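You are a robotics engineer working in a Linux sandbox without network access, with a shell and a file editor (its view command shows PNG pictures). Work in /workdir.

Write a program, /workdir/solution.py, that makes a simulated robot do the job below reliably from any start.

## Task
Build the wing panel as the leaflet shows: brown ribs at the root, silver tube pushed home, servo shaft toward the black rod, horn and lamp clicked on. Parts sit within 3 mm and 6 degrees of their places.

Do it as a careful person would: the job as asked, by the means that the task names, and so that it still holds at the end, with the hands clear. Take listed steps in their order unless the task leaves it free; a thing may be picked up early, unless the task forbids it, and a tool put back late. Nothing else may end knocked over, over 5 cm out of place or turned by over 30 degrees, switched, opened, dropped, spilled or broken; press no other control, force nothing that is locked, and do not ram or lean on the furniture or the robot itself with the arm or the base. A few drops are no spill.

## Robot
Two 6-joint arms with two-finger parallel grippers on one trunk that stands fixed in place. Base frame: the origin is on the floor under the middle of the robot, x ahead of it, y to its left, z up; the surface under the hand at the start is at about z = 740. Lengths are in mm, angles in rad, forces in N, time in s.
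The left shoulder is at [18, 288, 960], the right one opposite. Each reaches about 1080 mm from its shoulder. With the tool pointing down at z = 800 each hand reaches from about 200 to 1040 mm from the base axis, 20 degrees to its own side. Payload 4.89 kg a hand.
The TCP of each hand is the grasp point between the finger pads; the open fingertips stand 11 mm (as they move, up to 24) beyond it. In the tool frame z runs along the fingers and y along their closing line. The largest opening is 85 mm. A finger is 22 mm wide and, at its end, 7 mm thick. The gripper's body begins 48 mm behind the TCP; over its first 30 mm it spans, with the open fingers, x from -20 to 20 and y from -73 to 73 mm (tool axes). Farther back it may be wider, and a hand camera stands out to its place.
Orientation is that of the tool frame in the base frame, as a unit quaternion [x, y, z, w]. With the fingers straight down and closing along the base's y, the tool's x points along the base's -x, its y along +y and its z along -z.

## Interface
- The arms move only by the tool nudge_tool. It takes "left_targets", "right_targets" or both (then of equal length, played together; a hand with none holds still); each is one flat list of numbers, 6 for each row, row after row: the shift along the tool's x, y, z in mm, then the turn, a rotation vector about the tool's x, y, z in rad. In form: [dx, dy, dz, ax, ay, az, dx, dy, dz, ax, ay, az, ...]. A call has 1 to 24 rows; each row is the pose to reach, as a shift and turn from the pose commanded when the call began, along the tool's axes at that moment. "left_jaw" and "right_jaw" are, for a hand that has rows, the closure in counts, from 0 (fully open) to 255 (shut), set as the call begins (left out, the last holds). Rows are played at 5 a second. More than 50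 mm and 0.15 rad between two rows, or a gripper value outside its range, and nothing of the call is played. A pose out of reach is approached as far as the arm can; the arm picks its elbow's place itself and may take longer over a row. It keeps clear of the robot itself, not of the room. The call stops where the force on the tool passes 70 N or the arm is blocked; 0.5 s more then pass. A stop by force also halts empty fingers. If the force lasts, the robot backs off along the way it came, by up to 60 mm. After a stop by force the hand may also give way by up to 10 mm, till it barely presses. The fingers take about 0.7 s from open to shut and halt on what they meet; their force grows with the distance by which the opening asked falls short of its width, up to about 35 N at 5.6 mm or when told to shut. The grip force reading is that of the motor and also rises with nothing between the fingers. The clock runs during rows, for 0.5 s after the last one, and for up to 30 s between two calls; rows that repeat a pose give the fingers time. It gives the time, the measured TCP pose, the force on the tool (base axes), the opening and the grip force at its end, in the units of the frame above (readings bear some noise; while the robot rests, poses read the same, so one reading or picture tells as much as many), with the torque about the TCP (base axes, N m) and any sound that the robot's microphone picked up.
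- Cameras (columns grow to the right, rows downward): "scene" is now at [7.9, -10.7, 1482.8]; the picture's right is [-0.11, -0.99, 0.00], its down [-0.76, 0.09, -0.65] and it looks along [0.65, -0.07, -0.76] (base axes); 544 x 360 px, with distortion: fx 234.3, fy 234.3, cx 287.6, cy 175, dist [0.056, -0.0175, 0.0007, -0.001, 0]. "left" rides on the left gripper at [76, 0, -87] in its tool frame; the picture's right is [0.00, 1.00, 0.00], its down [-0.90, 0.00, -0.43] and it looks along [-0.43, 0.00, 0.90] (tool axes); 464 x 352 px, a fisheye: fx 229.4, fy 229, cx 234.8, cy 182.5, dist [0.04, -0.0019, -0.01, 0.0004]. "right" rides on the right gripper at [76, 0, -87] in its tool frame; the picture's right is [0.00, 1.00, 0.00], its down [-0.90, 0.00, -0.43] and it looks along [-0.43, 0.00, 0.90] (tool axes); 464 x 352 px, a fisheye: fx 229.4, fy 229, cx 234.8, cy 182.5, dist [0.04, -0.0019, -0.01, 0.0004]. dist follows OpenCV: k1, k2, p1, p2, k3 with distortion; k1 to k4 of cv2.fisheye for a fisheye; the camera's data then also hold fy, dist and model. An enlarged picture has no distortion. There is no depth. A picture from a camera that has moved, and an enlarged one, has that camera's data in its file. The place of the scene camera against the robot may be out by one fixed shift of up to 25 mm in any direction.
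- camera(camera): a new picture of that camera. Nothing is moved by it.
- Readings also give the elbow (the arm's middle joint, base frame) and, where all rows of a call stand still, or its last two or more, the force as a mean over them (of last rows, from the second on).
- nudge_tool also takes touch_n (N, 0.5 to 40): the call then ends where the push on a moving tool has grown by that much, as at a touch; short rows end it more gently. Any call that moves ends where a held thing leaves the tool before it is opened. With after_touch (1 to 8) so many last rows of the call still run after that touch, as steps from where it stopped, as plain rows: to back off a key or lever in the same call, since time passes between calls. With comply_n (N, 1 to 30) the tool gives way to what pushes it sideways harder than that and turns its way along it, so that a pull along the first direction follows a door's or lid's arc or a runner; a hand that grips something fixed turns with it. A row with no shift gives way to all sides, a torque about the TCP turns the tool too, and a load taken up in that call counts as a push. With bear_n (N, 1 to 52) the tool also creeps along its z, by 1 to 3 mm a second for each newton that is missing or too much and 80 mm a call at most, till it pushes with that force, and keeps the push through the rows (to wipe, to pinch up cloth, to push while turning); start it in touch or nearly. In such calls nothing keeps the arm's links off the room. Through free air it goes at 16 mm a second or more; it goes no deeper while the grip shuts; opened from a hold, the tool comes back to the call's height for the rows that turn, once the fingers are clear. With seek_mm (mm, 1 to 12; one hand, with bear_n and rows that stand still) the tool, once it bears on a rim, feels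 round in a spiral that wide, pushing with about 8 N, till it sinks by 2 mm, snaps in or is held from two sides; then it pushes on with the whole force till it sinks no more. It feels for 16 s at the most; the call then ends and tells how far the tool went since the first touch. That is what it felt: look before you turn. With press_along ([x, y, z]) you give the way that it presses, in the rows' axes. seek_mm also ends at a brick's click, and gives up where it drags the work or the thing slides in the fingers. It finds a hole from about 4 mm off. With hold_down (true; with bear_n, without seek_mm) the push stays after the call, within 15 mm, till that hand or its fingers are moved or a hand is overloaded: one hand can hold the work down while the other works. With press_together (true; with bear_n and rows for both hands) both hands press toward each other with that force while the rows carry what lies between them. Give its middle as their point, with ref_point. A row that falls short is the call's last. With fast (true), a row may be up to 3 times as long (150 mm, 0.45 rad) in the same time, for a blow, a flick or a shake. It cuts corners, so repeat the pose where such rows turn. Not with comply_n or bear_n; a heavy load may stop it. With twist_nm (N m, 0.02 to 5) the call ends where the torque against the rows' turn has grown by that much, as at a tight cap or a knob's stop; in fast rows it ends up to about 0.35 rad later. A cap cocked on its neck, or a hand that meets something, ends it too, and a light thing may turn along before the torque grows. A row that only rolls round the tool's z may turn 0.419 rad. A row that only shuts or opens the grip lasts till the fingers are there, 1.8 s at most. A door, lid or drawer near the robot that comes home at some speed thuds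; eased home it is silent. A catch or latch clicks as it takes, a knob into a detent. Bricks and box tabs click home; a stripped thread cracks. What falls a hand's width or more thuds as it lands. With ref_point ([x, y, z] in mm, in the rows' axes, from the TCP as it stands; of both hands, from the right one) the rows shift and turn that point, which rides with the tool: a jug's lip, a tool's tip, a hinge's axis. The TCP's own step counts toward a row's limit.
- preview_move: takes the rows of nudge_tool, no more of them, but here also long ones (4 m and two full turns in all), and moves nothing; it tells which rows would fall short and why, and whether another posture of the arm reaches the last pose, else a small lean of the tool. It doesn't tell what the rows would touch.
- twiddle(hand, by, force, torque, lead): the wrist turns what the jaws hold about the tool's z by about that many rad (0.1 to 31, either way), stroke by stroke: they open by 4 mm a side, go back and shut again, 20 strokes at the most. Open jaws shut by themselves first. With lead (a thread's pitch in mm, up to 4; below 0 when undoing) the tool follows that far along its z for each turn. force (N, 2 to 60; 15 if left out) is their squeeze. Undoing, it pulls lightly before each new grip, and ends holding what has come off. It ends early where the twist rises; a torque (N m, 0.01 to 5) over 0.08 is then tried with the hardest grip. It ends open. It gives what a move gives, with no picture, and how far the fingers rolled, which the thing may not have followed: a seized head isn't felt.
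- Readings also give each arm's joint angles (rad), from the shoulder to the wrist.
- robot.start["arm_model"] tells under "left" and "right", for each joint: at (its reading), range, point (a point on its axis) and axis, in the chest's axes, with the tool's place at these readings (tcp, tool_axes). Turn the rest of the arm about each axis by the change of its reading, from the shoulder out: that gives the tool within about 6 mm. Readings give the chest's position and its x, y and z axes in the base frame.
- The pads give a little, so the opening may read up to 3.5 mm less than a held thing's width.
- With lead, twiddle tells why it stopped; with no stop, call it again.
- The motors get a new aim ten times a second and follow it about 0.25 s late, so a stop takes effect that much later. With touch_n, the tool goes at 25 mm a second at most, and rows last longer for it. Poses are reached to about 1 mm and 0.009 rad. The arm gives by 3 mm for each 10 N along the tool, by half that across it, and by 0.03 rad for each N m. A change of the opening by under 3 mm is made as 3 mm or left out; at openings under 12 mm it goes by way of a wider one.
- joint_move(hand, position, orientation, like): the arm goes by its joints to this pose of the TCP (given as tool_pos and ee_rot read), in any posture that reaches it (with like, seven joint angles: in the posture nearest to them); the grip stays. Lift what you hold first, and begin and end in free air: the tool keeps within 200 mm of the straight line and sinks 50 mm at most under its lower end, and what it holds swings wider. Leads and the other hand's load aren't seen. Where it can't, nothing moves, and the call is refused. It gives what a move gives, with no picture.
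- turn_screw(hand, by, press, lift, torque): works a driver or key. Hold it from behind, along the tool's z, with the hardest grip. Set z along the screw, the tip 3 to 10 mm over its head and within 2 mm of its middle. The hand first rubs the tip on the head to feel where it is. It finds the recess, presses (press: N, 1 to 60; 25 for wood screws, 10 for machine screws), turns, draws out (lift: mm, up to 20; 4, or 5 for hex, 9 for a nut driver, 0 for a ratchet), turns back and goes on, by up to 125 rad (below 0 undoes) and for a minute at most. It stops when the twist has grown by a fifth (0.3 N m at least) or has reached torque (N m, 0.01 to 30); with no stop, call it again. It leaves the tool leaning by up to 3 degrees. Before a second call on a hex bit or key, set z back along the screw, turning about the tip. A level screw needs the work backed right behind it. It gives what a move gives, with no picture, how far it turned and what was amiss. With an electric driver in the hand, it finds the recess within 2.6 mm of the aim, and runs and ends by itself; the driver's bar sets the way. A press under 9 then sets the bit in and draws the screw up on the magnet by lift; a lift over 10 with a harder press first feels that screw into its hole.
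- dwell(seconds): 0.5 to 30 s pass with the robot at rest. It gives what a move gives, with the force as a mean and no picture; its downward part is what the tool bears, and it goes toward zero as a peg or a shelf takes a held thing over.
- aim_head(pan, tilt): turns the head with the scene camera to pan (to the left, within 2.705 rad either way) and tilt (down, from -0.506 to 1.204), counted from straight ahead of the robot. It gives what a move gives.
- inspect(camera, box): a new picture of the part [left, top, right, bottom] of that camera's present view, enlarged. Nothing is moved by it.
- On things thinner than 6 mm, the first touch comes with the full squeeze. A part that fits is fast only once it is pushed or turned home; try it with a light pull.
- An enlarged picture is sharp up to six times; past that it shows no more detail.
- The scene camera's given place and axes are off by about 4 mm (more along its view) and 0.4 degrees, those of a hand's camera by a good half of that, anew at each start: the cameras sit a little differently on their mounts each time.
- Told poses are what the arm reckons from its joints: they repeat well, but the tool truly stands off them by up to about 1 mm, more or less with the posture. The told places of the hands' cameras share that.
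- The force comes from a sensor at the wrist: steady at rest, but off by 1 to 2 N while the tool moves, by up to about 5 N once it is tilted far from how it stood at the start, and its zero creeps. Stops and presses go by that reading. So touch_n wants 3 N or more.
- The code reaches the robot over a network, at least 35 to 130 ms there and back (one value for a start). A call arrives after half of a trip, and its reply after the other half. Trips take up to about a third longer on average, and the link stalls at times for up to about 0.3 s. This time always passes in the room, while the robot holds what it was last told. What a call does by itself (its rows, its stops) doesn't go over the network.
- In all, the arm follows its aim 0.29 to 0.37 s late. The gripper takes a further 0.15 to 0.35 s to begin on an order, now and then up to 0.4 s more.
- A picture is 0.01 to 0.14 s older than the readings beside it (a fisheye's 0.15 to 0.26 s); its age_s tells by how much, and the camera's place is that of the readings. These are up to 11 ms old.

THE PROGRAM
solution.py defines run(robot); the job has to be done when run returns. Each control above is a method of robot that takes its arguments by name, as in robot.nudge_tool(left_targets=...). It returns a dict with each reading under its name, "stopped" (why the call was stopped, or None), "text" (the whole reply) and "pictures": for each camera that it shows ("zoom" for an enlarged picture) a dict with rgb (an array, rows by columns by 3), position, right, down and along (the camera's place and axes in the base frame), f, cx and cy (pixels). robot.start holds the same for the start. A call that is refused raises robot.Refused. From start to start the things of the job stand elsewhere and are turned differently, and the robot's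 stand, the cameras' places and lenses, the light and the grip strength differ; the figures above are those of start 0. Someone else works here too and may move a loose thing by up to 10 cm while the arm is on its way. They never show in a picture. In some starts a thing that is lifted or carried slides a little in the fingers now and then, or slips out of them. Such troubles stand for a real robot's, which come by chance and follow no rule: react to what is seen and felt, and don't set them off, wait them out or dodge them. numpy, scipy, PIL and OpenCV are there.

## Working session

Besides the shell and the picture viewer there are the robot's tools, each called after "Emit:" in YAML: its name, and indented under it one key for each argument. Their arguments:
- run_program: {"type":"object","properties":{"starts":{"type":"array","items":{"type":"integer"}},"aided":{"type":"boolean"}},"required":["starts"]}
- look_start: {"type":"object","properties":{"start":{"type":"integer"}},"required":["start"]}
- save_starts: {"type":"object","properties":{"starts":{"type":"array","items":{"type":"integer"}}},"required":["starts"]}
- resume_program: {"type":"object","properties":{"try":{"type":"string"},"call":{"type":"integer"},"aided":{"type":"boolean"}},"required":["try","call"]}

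Start 0 reads:
clock: 0.0
left_tool_pos: [546.1, 126.3, 1069.2]
left_ee_rot: [0.0, 1.0, 0.0, 0.0]
left_wrist_force: [0.0, 0.0, 0.0]
left_moment: [0.0, 0.0, 0.0]
left_width: 85.2
left_gripper_force: 0.2
left_joint angles: [0.305, 0.155, 0.0, 1.59, 1.747, 1.571, 0.305]
left_elbow: [120.8, 394.0, 1380.1]
right_tool_pos: [490.4, -391.8, 998.1]
right_ee_rot: [0.0, 1.0, 0.0, 0.001]
right_wrist_force: [0.0, 0.0, 0.0]
right_moment: [0.0, 0.0, 0.0]
right_width: 85.2
right_gripper_force: 0.1
right_joint angles: [-0.251, -0.133, 0.0, 2.072, 1.941, 1.571, -0.251]
right_elbow: [8.1, -398.9, 1381.0]
chest position: [-0.1, 0.2, 959.9]
chest axes: [[1.0, 0.0004, 0.0], [-0.0004, 1.0, 0.0], [0.0, 0.0, 1.0]]
head pan, tilt: [-0.113, 0.864]
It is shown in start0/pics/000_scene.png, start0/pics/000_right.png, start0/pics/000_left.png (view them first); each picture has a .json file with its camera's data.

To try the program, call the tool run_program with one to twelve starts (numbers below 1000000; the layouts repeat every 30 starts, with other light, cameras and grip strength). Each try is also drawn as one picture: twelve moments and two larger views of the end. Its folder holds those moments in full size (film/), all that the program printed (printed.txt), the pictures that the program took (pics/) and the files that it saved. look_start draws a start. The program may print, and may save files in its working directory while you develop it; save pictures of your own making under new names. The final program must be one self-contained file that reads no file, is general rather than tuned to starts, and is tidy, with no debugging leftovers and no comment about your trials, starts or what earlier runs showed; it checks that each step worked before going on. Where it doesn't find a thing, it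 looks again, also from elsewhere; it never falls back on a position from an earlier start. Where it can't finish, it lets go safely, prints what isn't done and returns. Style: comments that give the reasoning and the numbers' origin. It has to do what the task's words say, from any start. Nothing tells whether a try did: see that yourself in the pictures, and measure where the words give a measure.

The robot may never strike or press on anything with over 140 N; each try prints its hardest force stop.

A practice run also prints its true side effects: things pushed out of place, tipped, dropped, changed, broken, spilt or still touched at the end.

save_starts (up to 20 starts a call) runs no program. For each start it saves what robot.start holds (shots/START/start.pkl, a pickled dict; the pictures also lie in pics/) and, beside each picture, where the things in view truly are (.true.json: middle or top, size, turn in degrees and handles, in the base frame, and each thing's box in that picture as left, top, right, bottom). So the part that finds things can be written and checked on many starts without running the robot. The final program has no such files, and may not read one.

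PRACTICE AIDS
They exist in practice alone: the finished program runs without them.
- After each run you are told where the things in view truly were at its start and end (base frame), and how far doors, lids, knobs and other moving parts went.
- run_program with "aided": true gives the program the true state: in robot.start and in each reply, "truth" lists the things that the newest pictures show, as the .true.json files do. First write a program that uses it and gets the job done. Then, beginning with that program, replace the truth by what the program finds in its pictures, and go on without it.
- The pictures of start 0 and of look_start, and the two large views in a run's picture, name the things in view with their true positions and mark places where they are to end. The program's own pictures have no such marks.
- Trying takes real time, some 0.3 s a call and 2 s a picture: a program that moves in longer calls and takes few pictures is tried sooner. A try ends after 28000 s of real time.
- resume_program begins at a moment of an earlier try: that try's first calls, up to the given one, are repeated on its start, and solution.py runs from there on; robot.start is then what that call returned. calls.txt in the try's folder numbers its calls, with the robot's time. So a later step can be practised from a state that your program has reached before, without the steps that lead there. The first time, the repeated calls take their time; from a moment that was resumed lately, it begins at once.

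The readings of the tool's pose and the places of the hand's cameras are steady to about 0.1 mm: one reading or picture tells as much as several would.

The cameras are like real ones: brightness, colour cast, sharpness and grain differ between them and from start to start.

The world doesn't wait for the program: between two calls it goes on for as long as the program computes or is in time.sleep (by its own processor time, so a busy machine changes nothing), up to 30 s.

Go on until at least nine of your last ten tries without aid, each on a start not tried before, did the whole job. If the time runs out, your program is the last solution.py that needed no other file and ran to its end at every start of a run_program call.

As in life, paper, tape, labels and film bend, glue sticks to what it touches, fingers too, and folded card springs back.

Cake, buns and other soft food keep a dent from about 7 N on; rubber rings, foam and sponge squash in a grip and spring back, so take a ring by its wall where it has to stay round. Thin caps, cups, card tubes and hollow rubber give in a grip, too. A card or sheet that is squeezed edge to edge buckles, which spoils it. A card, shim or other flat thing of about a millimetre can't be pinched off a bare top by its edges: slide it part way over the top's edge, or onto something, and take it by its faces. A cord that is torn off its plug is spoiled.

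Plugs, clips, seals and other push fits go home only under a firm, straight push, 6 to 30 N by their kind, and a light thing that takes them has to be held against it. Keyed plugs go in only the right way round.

```bash
cd /workdir; ls -laR . | head -50; cat start0/pics/*.json; nproc; free -g; python3 -c "import cv2, numpy, scipy; print(cv2.__version__, numpy.__version__, scipy.__version__)"; pip list 2>/dev/null
```

```text
.:
total 16
drwxr-xr-x  4 agent agent 4096 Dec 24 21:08 .
drwxr-xr-x 22 root  root  4096 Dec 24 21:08 ..
drwxr-xr-x  2 agent agent 4096 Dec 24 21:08 pics
drwxr-xr-x  3 agent agent 4096 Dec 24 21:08 start0

./pics:
total 8
drwxr-xr-x 2 agent agent 4096 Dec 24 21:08 .
drwxr-xr-x 4 agent agent 4096 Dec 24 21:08 ..

./start0:
total 12
drwxr-xr-x 3 agent agent 4096 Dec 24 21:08 .
drwxr-xr-x 4 agent agent 4096 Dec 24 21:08 ..
drwxr-xr-x 2 agent agent 4096 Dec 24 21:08 pics

./start0/pics:
total 872
drwxr-xr-x 2 agent agent   4096 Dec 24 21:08 .
drwxr-xr-x 3 agent agent   4096 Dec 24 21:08 ..
-rw-r--r-- 1 agent agent    267 Jan  1  1970 000_left.json
-rw-r--r-- 1 agent agent 284504 Jan  1  1970 000_left.png
-rw-r--r-- 1 agent agent    268 Jan  1  1970 000_right.json
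-rw-r--r-- 1 agent agent 264639 Jan  1  1970 000_right.png
-rw-r--r-- 1 agent agent    272 Jan  1  1970 000_scene.json
-rw-r--r-- 1 agent agent 316126 Jan  1  1970 000_scene.png
{"position": [470.8, 126.8, 1155.8], "right": [0.0002, 1.0, -0.0015], "down": [0.9021, 0.0004, 0.4316], "along": [0.4316, -0.0014, -0.9021], "f": 229.4, "cx": 234.8, "cy": 182.5, "fy": 229.0, "dist": [0.04, -0.0019, -0.01, 0.0004], "model": "fisheye", "age_s": 0.162}{"position": [415.0, -391.9, 1084.3], "right": [0.0004, 1.0, -0.0014], "down": [0.9019, 0.0003, 0.4319], "along": [0.4319, -0.0014, -0.9019], "f": 229.4, "cx": 234.8, "cy": 182.5, "fy": 229.0, "dist": [0.04, -0.0019, -0.01, 0.0004], "model": "fisheye", "age_s": 0.214}{"position": [7.9, -10.7, 1482.8], "right": [-0.1129, -0.9936, 0.0], "down": [-0.7555, 0.0858, -0.6495], "along": [0.6454, -0.0733, -0.7604], "f": 234.3, "cx": 287.6, "cy": 175.0, "fy": 234.3, "dist": [0.056, -0.0175, 0.0007, -0.001, 0], "model": "radial", "age_s": 0.033}2
               total        used        free      shared  buff/cache   available
Mem:               3           0           3           0           0           3
Swap:              0           0           0
4.12.0 2.3.5 1.16.1
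```

View /workdir/start0/pics/000_scene.png

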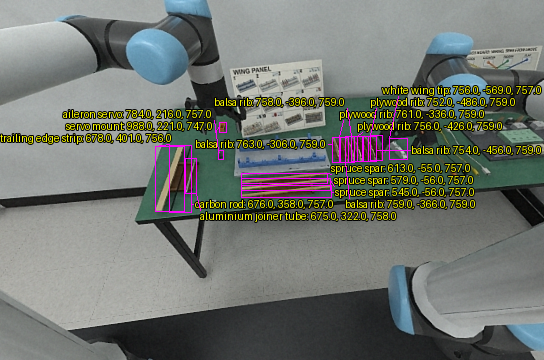

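View /workdir/start0/pics/000_left.png

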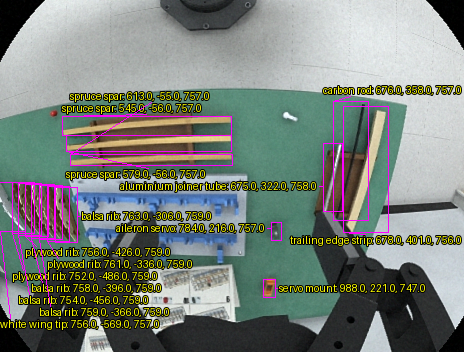

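View /workdir/start0/pics/000_right.png

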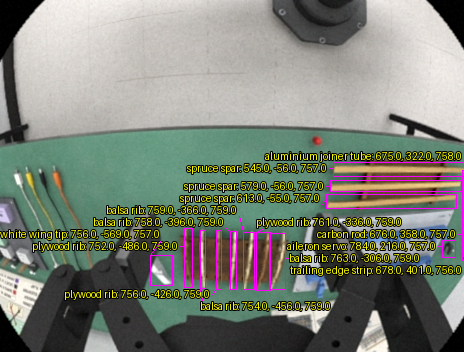

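Emit:
save_starts:
  starts: [0,1,2,3,4,5,6,7,8,9,10,11,12,13,14,15,16,17,18,19]

```text
shots/0: start.pkl, pics/000_scene.true.json, pics/000_right.true.json, pics/000_left.true.json
shots/1: start.pkl, pics/000_scene.true.json, pics/000_right.true.json, pics/000_left.true.json
shots/2: start.pkl, pics/000_scene.true.json, pics/000_right.true.json, pics/000_left.true.json
shots/3: start.pkl, pics/000_scene.true.json, pics/000_right.true.json, pics/000_left.true.json
shots/4: start.pkl, pics/000_scene.true.json, pics/000_right.true.json, pics/000_left.true.json
shots/5: start.pkl, pics/000_scene.true.json, pics/000_right.true.json, pics/000_left.true.json
shots/6: start.pkl, pics/000_scene.true.json, pics/000_right.true.json, pics/000_left.true.json
shots/7: start.pkl, pics/000_scene.true.json, pics/000_right.true.json, pics/000_left.true.json
shots/8: start.pkl, pics/000_scene.true.json, pics/000_right.true.json, pics/000_left.true.json
shots/9: start.pkl, pics/000_scene.true.json, pics/000_right.true.json, pics/000_left.true.json
shots/10: start.pkl, pics/000_scene.true.json, pics/000_right.true.json, pics/000_left.true.json
shots/11: start.pkl, pics/000_scene.true.json, pics/000_right.true.json, pics/000_left.true.json
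shots/12: start.pkl, pics/000_scene.true.json, pics/000_right.true.json, pics/000_left.true.json
shots/13: start.pkl, pics/000_scene.true.json, pics/000_right.true.json, pics/000_left.true.json
shots/14: start.pkl, pics/000_scene.true.json, pics/000_right.true.json, pics/000_left.true.json
shots/15: start.pkl, pics/000_scene.true.json, pics/000_right.true.json, pics/000_left.true.json
shots/16: start.pkl, pics/000_scene.true.json, pics/000_right.true.json, pics/000_left.true.json
shots/17: start.pkl, pics/000_scene.true.json, pics/000_right.true.json, pics/000_left.true.json
shots/18: start.pkl, pics/000_scene.true.json, pics/000_right.true.json, pics/000_left.true.json
shots/19: start.pkl, pics/000_scene.true.json, pics/000_right.true.json, pics/000_left.true.json
```

Emit:
look_start:
  start: 1

```text
clock: 0.0
left_tool_pos: [535.6, 165.3, 1058.0]
left_ee_rot: [-0.001, 1.0, 0.0, 0.0]
left_wrist_force: [0.0, 0.0, 0.0]
left_moment: [0.0, 0.0, 0.0]
left_width: 85.1
left_gripper_force: 0.2
left_joint angles: [0.241, 0.093, 0.0, 1.691, 1.785, 1.571, 0.241]
left_elbow: [96.0, 403.9, 1382.9]
right_tool_pos: [593.0, -340.5, 1096.3]
right_ee_rot: [0.0, 1.0, 0.0, 0.0]
right_wrist_force: [0.0, 0.0, 0.0]
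right_moment: [0.0, 0.0, 0.0]
right_width: 85.1
right_gripper_force: 0.0
right_joint angles: [-0.103, 0.077, 0.0, 1.609, 1.686, 1.571, -0.103]
right_elbow: [93.1, -416.0, 1384.0]
chest position: [0.2, -0.3, 960.0]
chest axes: [[1.0, 0.0004, 0.0], [-0.0004, 1.0, 0.0], [0.0, 0.0, 1.0]]
head pan, tilt: [0.065, 0.867]
pictures: runs/002_start1/pics/000_scene.png, runs/002_start1/pics/000_right.png, runs/002_start1/pics/000_left.png
```

```bash
cd /workdir; ls -R shots/0 runs; cat shots/0/pics/000_scene.true.json; echo; python3 -c "
import pickle
d=pickle.load(open('shots/0/start.pkl','rb'))
for k,v in d.items():
    if k=='pictures':
        for c,p in v.items(): print(c,{a:(b if a!='rgb' else b.shape) for a,b in p.items()})
    else: print(k,':',v)
"
```

```text
runs:
002_start1

runs/002_start1:
pics

runs/002_start1/pics:
000_left.json
000_left.png
000_right.json
000_right.png
000_scene.json
000_scene.png

shots/0:
pics
start.pkl

shots/0/pics:
000_left.json
000_left.png
000_left.true.json
000_right.json
000_right.png
000_right.true.json
000_scene.json
000_scene.png
000_scene.true.json
{"time_s": 0.0, "things": [{"name": "spruce spar", "centre": [545.0, -56.0, 757.0], "size": [350.0, 10.0, 6.0], "yaw": -89.0, "tilt": 0, "foot_top_z": [754.0, 760.0], "box": [241, 185, 331, 197]}, {"name": "spruce spar", "centre": [579.0, -56.0, 757.0], "size": [350.0, 10.0, 6.0], "yaw": -89.0, "tilt": 0, "foot_top_z": [754.0, 760.0], "box": [241, 178, 330, 190]}, {"name": "spruce spar", "centre": [613.0, -55.0, 757.0], "size": [350.0, 10.0, 6.0], "yaw": -89.0, "tilt": 0, "foot_top_z": [754.0, 760.0], "box": [241, 173, 327, 183]}, {"name": "plywood rib", "centre": [756.0, -426.0, 759.0], "size": [4.0, 170.0, 28.0], "yaw": -93.0, "tilt": 0, "foot_top_z": [745.0, 773.0], "box": [357, 136, 368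, 161]}, {"name": "plywood rib", "centre": [761.0, -336.0, 759.0], "size": [4.0, 170.0, 28.0], "yaw": -93.0, "tilt": 0, "foot_top_z": [745.0, 773.0], "box": [339, 137, 348, 162]}, {"name": "plywood rib", "centre": [752.0, -486.0, 759.0], "size": [4.0, 170.0, 28.0], "yaw": -93.0, "tilt": 0, "foot_top_z": [745.0, 773.0], "box": [370, 135, 382, 160]}, {"name": "balsa rib", "centre": [763.0, -306.0, 759.0], "size": [4.0, 170.0, 28.0], "yaw": -93.0, "tilt": 0, "foot_top_z": [745.0, 773.0], "box": [332, 137, 340, 162]}, {"name": "balsa rib", "centre": [758.0, -396.0, 759.0], "size": [4.0, 170.0, 28.0], "yaw": -93.0, "tilt": 0, "foot_top_z": [745.0, 773.0], "box": [351, 136, 362, 161]}, {"name": "balsa rib", "centre": [754.0, -456.0, 759.0], "size": [4.0, 170.0, 28.0], "yaw": -93.0, "tilt": 0, "foot_top_z": [745.0, 773.0], "box": [363, 136, 376, 161]}, {"name": "balsa rib", "centre": [759.0, -366.0, 759.0], "size": [4.0, 170.0, 28.0], "yaw": -93.0, "tilt": 0, "foot_top_z": [745.0, 773.0], "box": [345, 136, 354, 162]}, {"name": "white wing tip", "centre": [756.0, -569.0, 757.0], "size": [22.0, 170.0, 34.0], "yaw": -76.0, "tilt": 0, "foot_top_z": [740.0, 774.0], "box": [389, 138, 407, 159]}, {"name": "carbon rod", "centre": [676.0, 358.0, 757.0], "size": [350.0, 6.0, 6.0], "yaw": -3.0, "tilt": 15, "foot_top_z": [753.0, 761.0], "box": [169, 145, 191, 212]}, {"name": "aluminium joiner tube", "centre": [675.0, 322.0, 758.0], "size": [185.0, 8.0, 8.0], "yaw": -3.0, "tilt": 15, "foot_top_z": [753.0, 763.0], "box": [185, 158, 196, 193]}, {"name": "trailing edge strip", "centre": [678.0, 401.0, 756.0], "size": [336.0, 25.0, 6.0], "yaw": -3.0, "tilt": 5, "foot_top_z": [752.0, 760.0], "box": [155, 146, 184, 211]}, {"name": "servo mount", "centre": [988.0, 221.0, 747.0], "size": [23.0, 66.0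, 15.0], "yaw": 86.0, "tilt": 0, "foot_top_z": [740.0, 755.0], "box": [219, 122, 226, 132]}, {"name": "aileron servo", "centre": [784.0, 216.0, 757.0], "size": [39.0, 13.0, 34.0], "yaw": 16.0, "tilt": 0, "foot_top_z": [740.0, 774.0], "box": [218, 150, 223, 159]}]}
stopped : None
text : clock: 0.0
left_tool_pos: [546.1, 126.3, 1069.2]
left_ee_rot: [0.0, 1.0, 0.0, 0.0]
left_wrist_force: [0.0, 0.0, 0.0]
left_moment: [0.0, 0.0, 0.0]
left_width: 85.2
left_gripper_force: 0.2
left_joint angles: [0.305, 0.155, 0.0, 1.59, 1.747, 1.571, 0.305]
left_elbow: [120.8, 394.0, 1380.1]
right_tool_pos: [490.4, -391.8, 998.1]
right_ee_rot: [0.0, 1.0, 0.0, 0.001]
right_wrist_force: [0.0, 0.0, 0.0]
right_moment: [0.0, 0.0, 0.0]
right_width: 85.2
right_gripper_force: 0.1
right_joint angles: [-0.251, -0.133, 0.0, 2.072, 1.941, 1.571, -0.251]
right_elbow: [8.1, -398.9, 1381.0]
chest position: [-0.1, 0.2, 959.9]
chest axes: [[1.0, 0.0004, 0.0], [-0.0004, 1.0, 0.0], [0.0, 0.0, 1.0]]
head pan, tilt: [-0.113, 0.864]
clock : 0.0
left_tool_pos : [546.1, 126.3, 1069.2]
left_ee_rot : [0.0, 1.0, 0.0, 0.0]
left_wrist_force : [0.0, 0.0, 0.0]
left_moment : [0.0, 0.0, 0.0]
left_width : 85.2
left_gripper_force : 0.2
left_joint angles : [0.305, 0.155, 0.0, 1.59, 1.747, 1.571, 0.305]
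left_elbow : [120.8, 394.0, 1380.1]
right_tool_pos : [490.4, -391.8, 998.1]
right_ee_rot : [0.0, 1.0, 0.0, 0.001]
right_wrist_force : [0.0, 0.0, 0.0]
right_moment : [0.0, 0.0, 0.0]
right_width : 85.2
right_gripper_force : 0.1
right_joint angles : [-0.251, -0.133, 0.0, 2.072, 1.941, 1.571, -0.251]
right_elbow : [8.1, -398.9, 1381.0]
chest position : [-0.1, 0.2, 959.9]
chest axes : [[1.0, 0.0004, 0.0], [-0.0004, 1.0, 0.0], [0.0, 0.0, 1.0]]
head pan, tilt : [-0.113, 0.864]
scene {'position': array([   7.9,  -10.7, 1482.8]), 'right': array([-0.1129, -0.9936,  0.    ]), 'down': array([-0.7555,  0.0858, -0.6495]), 'along': array([ 0.6454, -0.0733, -0.7604]), 'f': 234.3, 'cx': 287.6, 'cy': 175.0, 'fy': 234.3, 'dist': array([ 0.056 , -0.0175,  0.0007, -0.001 ,  0.    ]), 'model': 'radial', 'age_s': 0.033, 'rgb': (360, 544, 3)}
right {'position': array([ 415. , -391.9, 1084.3]), 'right': array([ 4.0e-04,  1.0e+00, -1.4e-03]), 'down': array([9.019e-01, 3.000e-04, 4.319e-01]), 'along': array([ 0.4319, -0.0014, -0.9019]), 'f': 229.4, 'cx': 234.8, 'cy': 182.5, 'fy': 229.0, 'dist': array([ 0.04  , -0.0019, -0.01  ,  0.0004]), 'model': 'fisheye', 'age_s': 0.214, 'rgb': (352, 464, 3)}
left {'position': array([ 470.8,  126.8, 1155.8]), 'right': array([ 2.0e-04,  1.0e+00, -1.5e-03]), 'down': array([9.021e-01, 4.000e-04, 4.316e-01]), 'along': array([ 0.4316, -0.0014, -0.9021]), 'f': 229.4, 'cx': 234.8, 'cy': 182.5, 'fy': 229.0, 'dist': array([ 0.04  , -0.0019, -0.01  ,  0.0004]), 'model': 'fisheye', 'age_s': 0.162, 'rgb': (352, 464, 3)}
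arm_model : {'left': {'at': [0.30561, 0.15586, 0.0, 1.59069, 1.74725, 1.57062, 0.30578], 'range': [[-2.96706, 2.96706], [-1.65806, 1.95477], [0.0, 0.0], [0.03491, 2.86234], [-1.15192, 4.76475], [-2.96706, 2.96706], [-3.05433, 3.05433]], 'point': [[60.0, 420.0, 0.0], [18.5, 288.4, 0.0], [18.5, 288.4, 0.0], [120.8, 393.5, 419.8], [488.9, 277.3, 351.3], [450.7, 156.2, 351.3], [546.1, 126.1, 251.3]], 'axis': [[0.0, 0.0, -1.0], [0.3009, 0.9537, 0.0], [0.0, 0.0, 0.0], [0.3009, 0.9537, 0.0], [-0.3009, -0.9537, 0.0], [0.9537, -0.3009, 0.0007], [-0.0006, 0.0004, 1.0]], 'slides': [False, False, False, False, False, False, False], 'tcp': [546.2, 126.0, 109.3], 'tool_axes': [[-1.0, -0.0001, -0.0006], [-0.0001, 1.0, -0.0004], [0.0006, -0.0004, -1.0]]}, 'right': {'at': [-0.2508, -0.13212, 0.0, 2.07171, 1.94046, 1.5708, -0.25063], 'range': [[-2.96706, 2.96706], [-1.65806, 1.95477], [0.0, 0.0], [0.03491, 2.86234], [-1.15192, 4.76475], [-2.96706, 2.96706], [-3.05433, 3.05433]], 'point': [[60.0, -420.0, 0.0], [94.2, -286.3, 0.0], [94.2, -286.3, 0.0], [7.5, -399.3, 421.3], [361.7, -490.0, 280.0], [393.2, -367.0, 280.0], [490.2, -391.9, 180.1]], 'axis': [[0.0, 0.0, 1.0], [0.2481, 0.9687, 0.0], [0.0, 0.0, 0.0], [0.2481, 0.9687, 0.0], [-0.2481, -0.9687, 0.0], [-0.9687, 0.2481, -0.0009], [0.0009, -0.0003, -1.0]], 'slides': [False, False, False, False, False, False, False], 'tcp': [490.3, -391.9, 38.1], 'tool_axes': [[-1.0, 0.0001, -0.0009], [0.0001, 1.0, -0.0003], [0.0009, -0.0003, -1.0]]}}
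```

View /workdir/runs/002_start1/pics/000_scene.png

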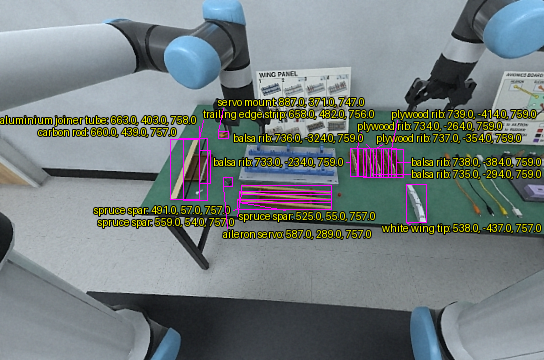

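```bash
cd /workdir; python3 - <<'E'
import json,glob
for s in range(20):
    seen={}
    for c in ['scene','left','right']:
        for t in json.load(open(f'shots/{s}/pics/000_{c}.true.json'))['things']:
            seen[(t['name'],tuple(t['centre']))]=t
    print('---',s)
    import collections
    g=collections.defaultdict(list)
    for (n,c),t in seen.items(): g[n].append((int(c[0]),int(c[1]),int(c[2]),int(t['yaw'])))
    print('; '.join(f"{n}:{sorted(v,key=lambda a:a[1])}" for n,v in sorted(g.items())).replace(', ',','))
E
cat > solution.py <<'E'
import numpy as np
def run(robot):
    r=robot.inspect(camera='scene',box=[228,55,330,140])
    print(r['text'])
    print({k:v for k,v in r['pictures']['zoom'].items() if k!='rgb'}, r['pictures']['zoom']['rgb'].shape)
    r=robot.inspect(camera='scene',box=[228,125,340,200])
    r=robot.inspect(camera='left',box=[70,160,260,290])
    r=robot.inspect(camera='right',box=[140,210,300,320])
E
```

```text
--- 0
aileron servo:[(784,216,757,16)]; aluminium joiner tube:[(675,322,758,-3)]; balsa rib:[(754,-456,759,-93),(758,-396,759,-93),(759,-366,759,-93),(763,-306,759,-93)]; carbon rod:[(676,358,757,-3)]; plywood rib:[(752,-486,759,-93),(756,-426,759,-93),(761,-336,759,-93)]; servo mount:[(988,221,747,86)]; spruce spar:[(545,-56,757,-89),(579,-56,757,-89),(613,-55,757,-89)]; trailing edge strip:[(678,401,756,-3)]; white wing tip:[(756,-569,757,-76)]
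--- 1
aileron servo:[(587,289,757,-130)]; aluminium joiner tube:[(663,403,758,4)]; balsa rib:[(738,-384,759,-88),(736,-324,759,-88),(735,-294,759,-88),(733,-234,759,-88)]; carbon rod:[(660,439,757,4)]; plywood rib:[(739,-414,759,-88),(737,-354,759,-88),(734,-264,759,-88)]; servo mount:[(887,371,747,-126)]; spruce spar:[(559,54,757,-92),(525,55,757,-92),(491,57,757,-92)]; trailing edge strip:[(658,482,756,4)]; white wing tip:[(538,-437,757,-91)]
--- 2
aileron servo:[(657,233,757,7)]; aluminium joiner tube:[(679,307,758,0)]; balsa rib:[(747,-478,759,-84),(740,-418,759,-84),(737,-389,759,-84),(730,-329,759,-84)]; carbon rod:[(679,343,757,0)]; plywood rib:[(750,-508,759,-84),(743,-448,759,-84),(733,-359,759,-84)]; servo mount:[(794,193,747,-23)]; spruce spar:[(494,-50,757,-90),(528,-50,757,-90),(562,-50,757,-90)]; trailing edge strip:[(680,386,756,0)]; white wing tip:[(549,-458,757,-144)]
--- 3
aileron servo:[(609,281,757,-113)]; aluminium joiner tube:[(669,429,758,19)]; balsa rib:[(724,-353,759,-99),(734,-294,759,-99),(739,-265,759,-99),(749,-205,759,-99)]; carbon rod:[(657,462,757,19)]; plywood rib:[(720,-383,759,-99),(729,-324,759,-99),(744,-235,759,-99)]; servo mount:[(771,295,747,-117)]; spruce spar:[(494,50,757,-90),(528,50,757,-90),(562,50,757,-90)]; trailing edge strip:[(643,503,756,19)]; white wing tip:[(555,-314,757,37)]
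--- 4
aileron servo:[(617,222,757,-52)]; aluminium joiner tube:[(638,337,758,-5)]; balsa rib:[(700,-415,759,-103),(713,-356,759,-103),(719,-327,759,-103),(733,-268,759,-103)]; carbon rod:[(641,372,757,-5)]; plywood rib:[(693,-444,759,-103),(706,-386,759,-103),(726,-298,759,-103)]; servo mount:[(793,264,747,152)]; spruce spar:[(426,34,757,-90),(460,34,757,-90),(494,34,757,-90)]; trailing edge strip:[(645,415,756,-5)]; white wing tip:[(504,-421,757,-119)]
--- 5
aileron servo:[(556,358,757,26)]; aluminium joiner tube:[(756,411,758,4)]; balsa rib:[(753,-346,759,-66),(728,-291,759,-66),(716,-264,759,-66),(691,-209,759,-66)]; carbon rod:[(753,447,757,4)]; plywood rib:[(765,-373,759,-66),(740,-319,759,-66),(703,-237,759,-66)]; servo mount:[(840,352,747,-113)]; spruce spar:[(555,119,757,-90),(487,120,757,-90),(521,120,757,-90)]; trailing edge strip:[(751,490,756,4)]; white wing tip:[(539,-311,757,5)]
--- 6
aileron servo:[(585,361,757,81)]; aluminium joiner tube:[(646,481,758,-5)]; balsa rib:[(670,-305,759,-90),(670,-245,759,-90),(670,-215,759,-90),(670,-155,759,-90)]; carbon rod:[(649,517,757,-5)]; plywood rib:[(670,-335,759,-90),(670,-275,759,-90),(670,-185,759,-90)]; servo mount:[(662,422,747,70)]; spruce spar:[(427,116,757,-89),(461,116,757,-89),(495,117,757,-89)]; trailing edge strip:[(653,560,756,-5)]; white wing tip:[(513,-250,757,148)]
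--- 7
aileron servo:[(666,252,757,-19)]; aluminium joiner tube:[(708,388,758,4)]; balsa rib:[(832,-406,759,-91),(833,-346,759,-91),(833,-316,759,-91),(834,-256,759,-91)]; carbon rod:[(705,423,757,4)]; plywood rib:[(831,-436,759,-91),(832,-376,759,-91),(834,-286,759,-91)]; servo mount:[(754,276,747,-30)]; spruce spar:[(557,-31,757,-95),(523,-28,757,-95),(490,-26,757,-95)]; trailing edge strip:[(703,467,756,4)]; white wing tip:[(634,-368,757,144)]
--- 8
aileron servo:[(556,312,757,65)]; aluminium joiner tube:[(700,459,758,11)]; balsa rib:[(755,-302,759,-86),(751,-242,759,-86),(750,-212,759,-86),(746,-152,759,-86)]; carbon rod:[(693,494,757,11)]; plywood rib:[(757,-332,759,-86),(753,-272,759,-86),(748,-182,759,-86)]; servo mount:[(483,350,747,103)]; spruce spar:[(548,99,757,-93),(514,101,757,-93),(480,103,757,-93)]; trailing edge strip:[(685,537,756,11)]; white wing tip:[(539,-228,757,74)]
--- 9
aileron servo:[(648,224,757,147)]; aluminium joiner tube:[(780,284,758,13)]; balsa rib:[(726,-489,759,-96),(733,-429,759,-96),(736,-399,759,-96),(742,-339,759,-96)]; carbon rod:[(772,319,757,13)]; plywood rib:[(723,-519,759,-96),(730,-459,759,-96),(739,-369,759,-96)]; servo mount:[(696,458,747,-95)]; spruce spar:[(485,-36,757,-89),(519,-35,757,-89),(553,-34,757,-89)]; trailing edge strip:[(762,361,756,13)]; white wing tip:[(553,-576,757,158)]
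--- 10
aileron servo:[(669,324,757,-2)]; aluminium joiner tube:[(712,399,758,-16)]; balsa rib:[(741,-378,759,-70),(721,-322,759,-70),(710,-293,759,-70),(690,-237,759,-70)]; carbon rod:[(722,434,757,-16)]; plywood rib:[(751,-406,759,-70),(731,-350,759,-70),(700,-265,759,-70)]; servo mount:[(746,304,747,-12)]; spruce spar:[(503,17,757,-92),(469,18,757,-92),(435,19,757,-92)]; trailing edge strip:[(734,475,756,-16)]; white wing tip:[(496,-358,757,-8)]
--- 11
aileron servo:[(724,286,757,76)]; aluminium joiner tube:[(711,386,758,-11)]; balsa rib:[(767,-412,759,-115),(793,-358,759,-115),(806,-331,759,-115),(831,-277,759,-115)]; carbon rod:[(718,421,757,-11)]; plywood rib:[(755,-439,759,-115),(780,-385,759,-115),(819,-304,759,-115)]; servo mount:[(805,286,747,100)]; spruce spar:[(535,39,757,-84),(568,43,757,-84),(602,46,757,-84)]; trailing edge strip:[(727,463,756,-11)]; white wing tip:[(610,-358,757,-26)]
--- 12
aileron servo:[(605,350,757,-68)]; aluminium joiner tube:[(818,415,758,10)]; balsa rib:[(856,-321,759,-86),(851,-261,759,-86),(849,-231,759,-86),(844,-172,759,-86)]; carbon rod:[(811,450,757,10)]; plywood rib:[(858,-351,759,-86),(854,-291,759,-86),(847,-201,759,-86)]; servo mount:[(726,573,747,-87)]; spruce spar:[(580,79,757,-87),(614,81,757,-87),(647,83,757,-87)]; trailing edge strip:[(803,493,756,10)]; white wing tip:[(679,-232,757,-10)]
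--- 13
aileron servo:[(560,315,757,-79)]; aluminium joiner tube:[(613,475,758,6)]; balsa rib:[(749,-333,759,-106),(765,-275,759,-106),(773,-247,759,-106),(790,-189,759,-106)]; carbon rod:[(609,510,757,6)]; plywood rib:[(740,-362,759,-106),(757,-304,759,-106),(781,-218,759,-106)]; servo mount:[(497,398,747,165)]; spruce spar:[(507,95,757,-91),(439,96,757,-91),(473,96,757,-91)]; trailing edge strip:[(605,553,756,6)]; white wing tip:[(516,-192,757,23)]
--- 14
aileron servo:[(632,355,757,87)]; aluminium joiner tube:[(542,457,758,12)]; balsa rib:[(666,-325,759,-78),(654,-267,759,-78),(648,-237,759,-78),(636,-178,759,-78)]; carbon rod:[(535,492,757,12)]; plywood rib:[(673,-355,759,-78),(660,-296,759,-78),(642,-208,759,-78)]; servo mount:[(409,387,747,-9)]; spruce spar:[(382,118,757,-85),(416,121,757,-85),(449,124,757,-85)]; trailing edge strip:[(526,534,756,12)]; white wing tip:[(429,-292,757,-106)]
--- 15
aileron servo:[(734,326,757,114)]; aluminium joiner tube:[(666,406,758,7)]; balsa rib:[(777,-365,759,-51),(740,-318,759,-51),(721,-295,759,-51),(683,-248,759,-51)]; carbon rod:[(661,441,757,7)]; plywood rib:[(796,-389,759,-51),(759,-342,759,-51),(702,-272,759,-51)]; servo mount:[(609,304,747,-173)]; spruce spar:[(484,53,757,-90),(518,53,757,-90),(552,54,757,-90)]; trailing edge strip:[(656,484,756,7)]; white wing tip:[(548,-294,757,-154)]
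--- 16
aileron servo:[(567,306,757,91)]; aluminium joiner tube:[(679,392,758,14)]; balsa rib:[(637,-357,759,-89),(636,-297,759,-89),(635,-267,759,-89),(633,-207,759,-89)]; carbon rod:[(670,427,757,14)]; plywood rib:[(638,-387,759,-89),(636,-327,759,-89),(634,-237,759,-89)]; servo mount:[(796,262,747,26)]; spruce spar:[(457,70,757,-94),(423,73,757,-94),(389,75,757,-94)]; trailing edge strip:[(660,469,756,14)]; white wing tip:[(459,-305,757,44)]
--- 17
aileron servo:[(694,400,757,-4)]; aluminium joiner tube:[(782,540,758,-13)]; balsa rib:[(784,-249,759,-88),(782,-189,759,-88),(781,-159,759,-88),(779,-99,759,-88)]; carbon rod:[(790,575,757,-13)]; plywood rib:[(785,-279,759,-88),(783,-219,759,-88),(780,-129,759,-88)]; servo mount:[(846,415,747,5)]; spruce spar:[(540,177,757,-87),(574,179,757,-87),(608,181,757,-87)]; trailing edge strip:[(800,617,756,-13)]; white wing tip:[(578,-181,757,41)]
--- 18
aileron servo:[(657,249,757,-134)]; aluminium joiner tube:[(672,358,758,3)]; balsa rib:[(676,-414,759,-86),(672,-354,759,-86),(670,-324,759,-86),(666,-264,759,-86)]; carbon rod:[(670,393,757,3)]; plywood rib:[(678,-444,759,-86),(674,-384,759,-86),(668,-294,759,-86)]; servo mount:[(854,169,747,-27)]; spruce spar:[(421,15,757,-89),(455,15,757,-89),(489,15,757,-89)]; trailing edge strip:[(668,437,756,3)]; white wing tip:[(485,-350,757,67)]
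--- 19
aileron servo:[(639,317,757,65)]; aluminium joiner tube:[(717,458,758,-15)]; balsa rib:[(727,-318,759,-120),(757,-266,759,-120),(772,-240,759,-120),(801,-188,759,-120)]; carbon rod:[(726,493,757,-15)]; plywood rib:[(712,-344,759,-120),(742,-292,759,-120),(787,-214,759,-120)]; servo mount:[(791,348,747,70)]; spruce spar:[(472,82,757,-90),(506,82,757,-90),(540,82,757,-90)]; trailing edge strip:[(737,534,756,-15)]; white wing tip:[(522,-274,757,151)]
```

Emit:
run_program:
  starts: [0]
  aided: true

```text
start 0: the program ran to its end; ended at 0 s after 4 calls; force stops 0; side effects: none; picture: runs/003_start0/film.png
truly, at the start (base frame, mm): spruce spar middle [545.0, -56.0, 757.0], turned -89.0 degrees; spruce spar middle [579.0, -56.0, 757.0], turned -89.0 degrees; spruce spar middle [613.0, -55.0, 757.0], turned -89.0 degrees; plywood rib middle [756.0, -426.0, 759.0], turned -93.0 degrees; plywood rib middle [761.0, -336.0, 759.0], turned -93.0 degrees; plywood rib middle [752.0, -486.0, 759.0], turned -93.0 degrees; balsa rib middle [763.0, -306.0, 759.0], turned -93.0 degrees; balsa rib middle [758.0, -396.0, 759.0], turned -93.0 degrees; balsa rib middle [754.0, -456.0, 759.0], turned -93.0 degrees; balsa rib middle [759.0, -366.0, 759.0], turned -93.0 degrees; white wing tip middle [756.0, -569.0, 757.0], turned -76.0 degrees; carbon rod middle [676.0, 358.0, 757.0], turned -3.0 degrees; aluminium joiner tube middle [675.0, 322.0, 758.0], turned -3.0 degrees; trailing edge strip middle [678.0, 401.0, 756.0], turned -3.0 degrees; servo mount middle [988.0, 221.0, 747.0], turned 86.0 degrees; aileron servo middle [784.0, 216.0, 757.0], turned 16.0 degrees
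truly, at the end (base frame, mm): spruce spar middle [545.0, -56.0, 757.0], turned -89.0 degrees; spruce spar middle [579.0, -56.0, 757.0], turned -89.0 degrees; spruce spar middle [613.0, -55.0, 757.0], turned -89.0 degrees; plywood rib middle [756.0, -426.0, 759.0], turned -93.0 degrees; plywood rib middle [761.0, -336.0, 759.0], turned -93.0 degrees; plywood rib middle [752.0, -486.0, 759.0], turned -93.0 degrees; balsa rib middle [763.0, -306.0, 759.0], turned -93.0 degrees; balsa rib middle [758.0, -396.0, 759.0], turned -93.0 degrees; balsa rib middle [754.0, -456.0, 759.0], turned -93.0 degrees; balsa rib middle [759.0, -366.0, 759.0], turned -93.0 degrees; white wing tip middle [756.0, -569.0, 757.0], turned -76.0 degrees; carbon rod middle [676.0, 358.0, 757.0], turned -3.0 degrees; aluminium joiner tube middle [675.0, 322.0, 758.0], turned -3.0 degrees; trailing edge strip middle [678.0, 401.0, 756.0], turned -3.0 degrees; servo mount middle [988.0, 221.0, 747.0], turned 86.0 degrees; aileron servo middle [784.0, 216.0, 757.0], turned 16.0 degrees
4.28 times; it has an f, cx and cy of its own
{'position': array([   7.9,  -10.6, 1482.8]), 'right': array([-0.1131, -0.9936,  0.    ]), 'down': array([-0.7555,  0.086 , -0.6495]), 'along': array([ 0.6453, -0.0735, -0.7604]), 'f': 1002.6, 'cx': 308.2, 'cy': 507.2, 'age_s': 0.04} (358, 544, 3)
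```

```bash
cd /workdir; ls -R runs/003_start0; cat runs/003_start0/calls.txt
```

```text
runs/003_start0:
calls.txt
film
film.png
pics
printed.txt
solution.py

runs/003_start0/film:
00_0s.png
01_0s.png
02_0s.png
03_0s.png
04_0s.png
05_0s.png
06_0s.png
07_0s.png
08_0s.png
09_0s.png
10_0s.png
11_0s.png

runs/003_start0/pics:
000_left.json
000_left.png
000_right.json
000_right.png
000_scene.json
000_scene.png
001_zoom.json
001_zoom.png
002_zoom.json
002_zoom.png
003_zoom.json
003_zoom.png
004_zoom.json
004_zoom.png
1 0.0 s inspect
2 0.1 s inspect
3 0.1 s inspect
4 0.2 s inspect
```

View /workdir/runs/003_start0/film.png

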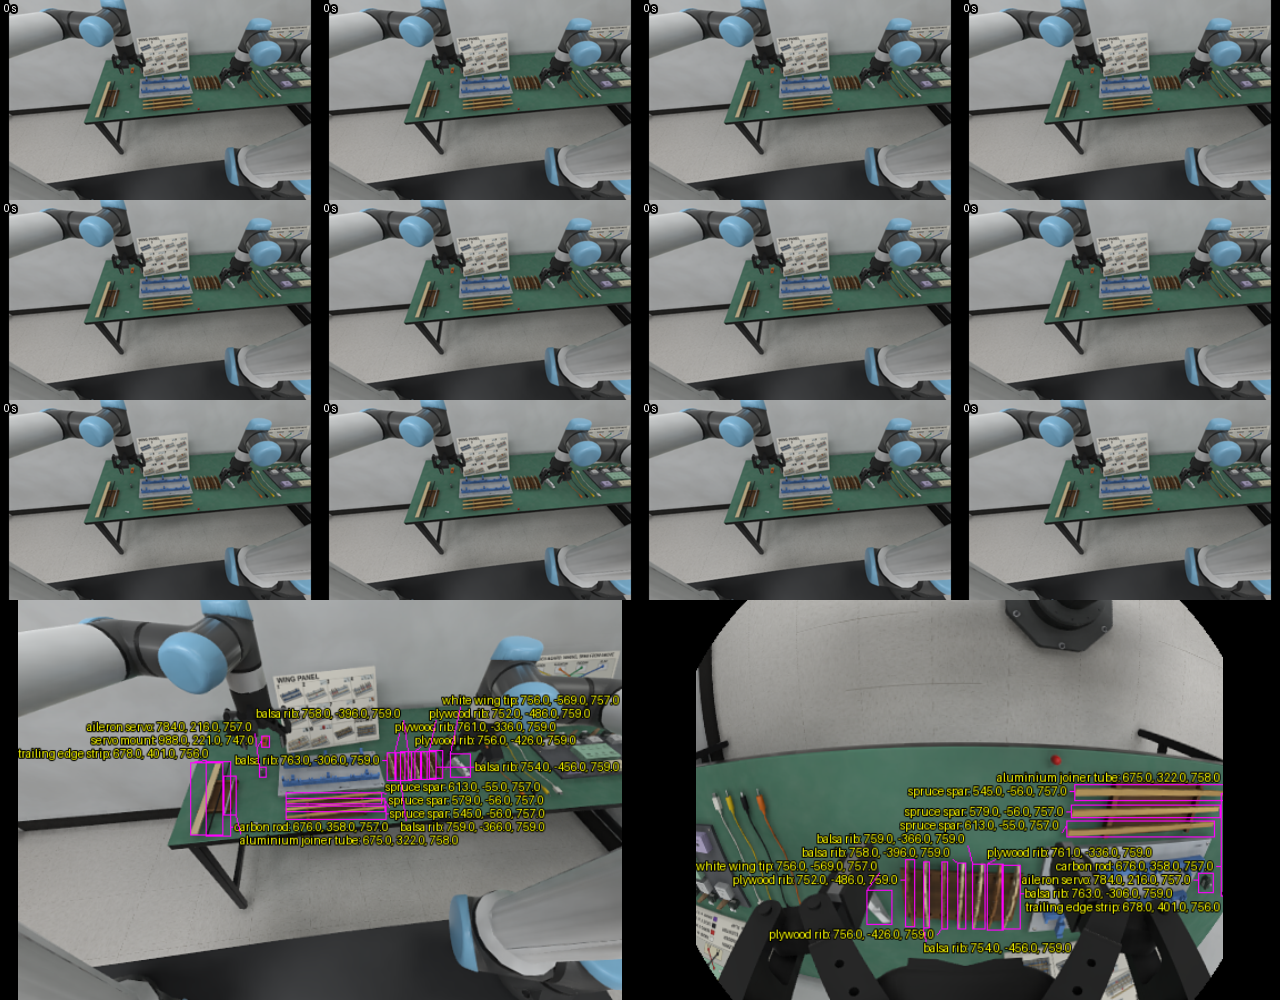

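View /workdir/runs/003_start0/pics/001_zoom.png

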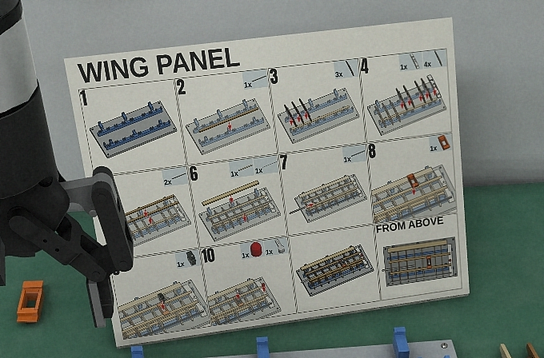

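View /workdir/runs/003_start0/pics/002_zoom.png

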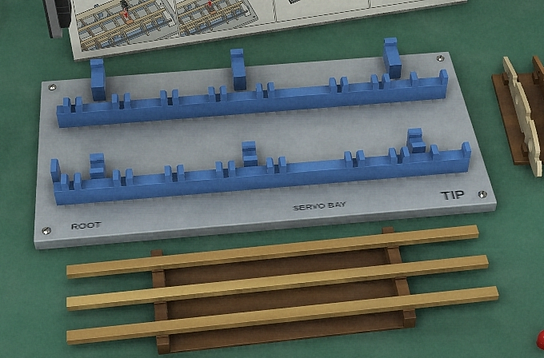

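View /workdir/runs/003_start0/pics/003_zoom.png

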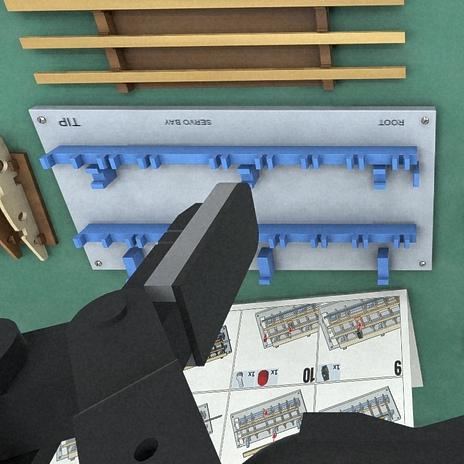

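View /workdir/runs/003_start0/pics/004_zoom.png

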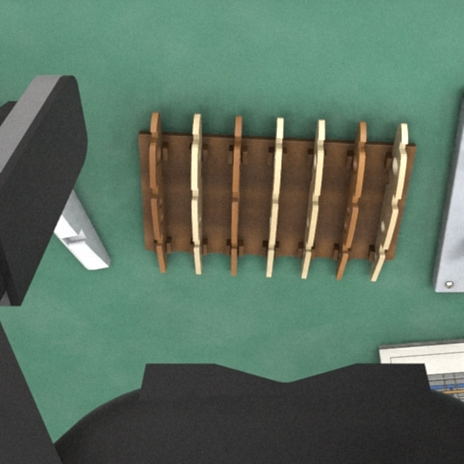

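```bash
mkdir -p /workdir/dev; cd /workdir; cat > dev/xlib.py <<'E'
import numpy as np, cv2, math, pickle
from scipy.spatial.transform import Rotation as Rot
def down(yaw=0.0):
    "tool straight down; yaw 0 = default"
    return Rot.from_euler('z',yaw).as_matrix()@np.diag([-1.,1.,-1.])
class Arm:
    def __init__(s,robot,side):
        s.r=robot; s.side=side; s.read(robot.start); s.p=s.mp.copy(); s.R=s.mR.copy()
    def read(s,o):
        s.o=o
        s.mp=np.array(o[s.side+'_tool_pos'],float); s.mR=Rot.from_quat(o[s.side+'_ee_rot']).as_matrix()
        s.f=np.array(o[s.side+'_wrist_force']); s.w=o[s.side+'_width']
    def goto(s,p,R=None,jaw=None,step=45,astep=0.14,hold=0,**kw):
        p=np.array(p,float); R=s.R if R is None else R
        while True:
            d=s.R.T@(p-s.p); rv=Rot.from_matrix(s.R.T@R).as_rotvec()
            n=max(1,int(math.ceil(max(np.linalg.norm(d)/step,np.linalg.norm(rv)/astep))))
            m=min(n,24-hold)
            rows=[np.r_[d,rv]*(i+1)/n for i in range(m)]
            rows+= [rows[-1]]*hold
            a={s.side+'_targets':[float(x) for x in np.ravel(rows)]}
            if jaw is not None: a[s.side+'_jaw']=jaw
            o=s.r.nudge_tool(**a,**kw); s.read(o)
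            s.p=s.p+s.R@rows[-1][:3]; s.R=s.R@Rot.from_rotvec(rows[-1][3:]).as_matrix()
            if o['stopped']:
                print('stopped',o['stopped']); s.p=s.mp.copy(); s.R=s.mR.copy(); return o
            if m==n: return o
def project(cam,P):
    P=np.atleast_2d(np.array(P,float))-cam['position']
    x,y,z=P@cam['right'],P@cam['down'],P@cam['along']
    if cam.get('model')=='fisheye':
        r=np.hypot(x,y)+1e-12; t=np.arctan2(r,z); k=cam['dist']
        td=t*(1+k[0]*t**2+k[1]*t**4+k[2]*t**6+k[3]*t**8)
        u,v=x/r*td,y/r*td
    else:
        u,v=x/z,y/z
        if cam.get('model')=='radial':
            k1,k2,p1,p2,k3=cam['dist']; r2=u*u+v*v; g=1+k1*r2+k2*r2**2+k3*r2**3
            u,v=u*g+2*p1*u*v+p2*(r2+2*u*u), v*g+p1*(r2+2*v*v)+2*p2*u*v
    return np.c_[cam['cx']+cam['f']*u, cam['cy']+cam.get('fy',cam['f'])*v]
def rays(cam,uv):
    uv=np.atleast_2d(np.array(uv,float))
    u=(uv[:,0]-cam['cx'])/cam['f']; v=(uv[:,1]-cam['cy'])/cam.get('fy',cam['f'])
    if cam.get('model')=='fisheye':
        td=np.hypot(u,v)+1e-12; t=td.copy(); k=cam['dist']
        for _ in range(10): t=td/(1+k[0]*t**2+k[1]*t**4+k[2]*t**6+k[3]*t**8)
        x,y,z=u/td*np.sin(t),v/td*np.sin(t),np.cos(t)
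    else:
        x,y=u.copy(),v.copy()
        if cam.get('model')=='radial':
            k1,k2,p1,p2,k3=cam['dist']
            for _ in range(10):
                r2=x*x+y*y; g=1+k1*r2+k2*r2**2+k3*r2**3
                x,y=(u-2*p1*x*y-p2*(r2+2*x*x))/g,(v-p1*(r2+2*y*y)-2*p2*x*y)/g
        z=np.ones_like(x)
    d=np.outer(x,cam['right'])+np.outer(y,cam['down'])+np.outer(z,cam['along'])
    return d/np.linalg.norm(d,axis=1)[:,None]
def onz(cam,uv,z):
    d=rays(cam,uv); c=np.array(cam['position'],float)
    return c+d*((z-c[2])/d[:,2])[:,None]
def load(path):
    import json
    c=json.load(open(path+'.json'))
    for k in ['position','right','down','along','dist']:
        if k in c: c[k]=np.array(c[k],float)
    c['rgb']=cv2.imread(path+'.png')[:,:,::-1].copy()
    return c
def tri(obs):
    A=np.zeros((3,3)); b=np.zeros(3)
    for cam,uv in obs:
        d=rays(cam,uv)[0]; M=np.eye(3)-np.outer(d,d); A+=M; b+=M@cam['position']
    return np.linalg.solve(A,b)
CAM_T=np.array([76.,0,-87]); CAM_R=np.array([[0,1,0],[-0.902,0,-0.4317],[-0.4317,0,0.902]]).T
def cam_pose(eye,target,right):
    "tool pose that puts the hand camera at eye looking at target"
    a=np.array(target,float)-eye; a/=np.linalg.norm(a)
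    r=np.array(right,float); r-=a*(r@a); r/=np.linalg.norm(r)
    C=np.c_[r,np.cross(a,r),a]; R=C@CAM_R.T
    R=Rot.from_matrix(R).as_matrix()
    return np.array(eye,float)-R@CAM_T,R
E
python3 - <<'E'
import sys; sys.path.insert(0,'dev')
from xlib import *
z=load('runs/003_start0/pics/001_zoom'); l=load('runs/003_start0/pics/003_zoom'); j=load('runs/003_start0/pics/002_zoom')
print(onz(z,[[116,347],[469,292]],740))
print(onz(l,[[408,290]],740))
print(onz(j,[[35,242],[496,204],[449,52],[42,80]],750))
print(onz(l,[[435,108],[29,108],[433,270],[93,270]],750))
for a,b in [([46,231],[425,121]),([482,194],[41,120]),([52,88],[423,264]),([441,58],[99,264])]: print(tri([(j,a),(l,b)]))
E
```

```text
[[ 898.98258359  106.18236953  740.        ]
 [ 952.05177458 -311.21245111  740.        ]]
[[904.55694982 120.80006191 740.        ]]
[[ 650.71463403  135.03199757  750.        ]
 [ 649.10168168 -268.14179766  750.        ]
 [ 856.19498305 -269.21564098  750.        ]
 [ 859.97736332  135.05304287  750.        ]]
[[ 648.21943083  148.99352674  750.        ]
 [ 648.25449454 -257.34691526  750.        ]
 [ 861.45338639  151.25632962  750.        ]
 [ 861.87778962 -259.80104227  750.        ]]
[671.3593554  133.97149774 736.64875973]
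[ 667.31148828 -260.04198185  741.64341219]
[911.77675242 138.41065424 690.13618446]
[ 868.24307621 -265.37940393  732.75512176]
```

```bash
cd /workdir; cat dev/xlib.py > solution.py; cat >> solution.py <<'E'
def zoom_at(robot,side,cam,P,half):
    uv=project(cam,P)[0]
    return robot.inspect(camera=side,box=[int(uv[0]-half),int(uv[1]-half),int(uv[0]+half),int(uv[1]+half)])
def run(robot):
    L=Arm(robot,'left'); Rr=Arm(robot,'right')
    eye=np.array([700,-70,1020.])
    p,R=cam_pose(eye,[1000,-70,960],[0,1,0])
    o=L.goto(p,R)
    print(o['text']); print(o['pictures'].keys())
    o=robot.camera(camera='left')
    print(o['text'])
    for v in (50,110,170):
        for u in (110,190,270,350):
            robot.inspect(camera='left',box=[u-45,v-45,u+45,v+45])
E
```

```text
(no output)
```

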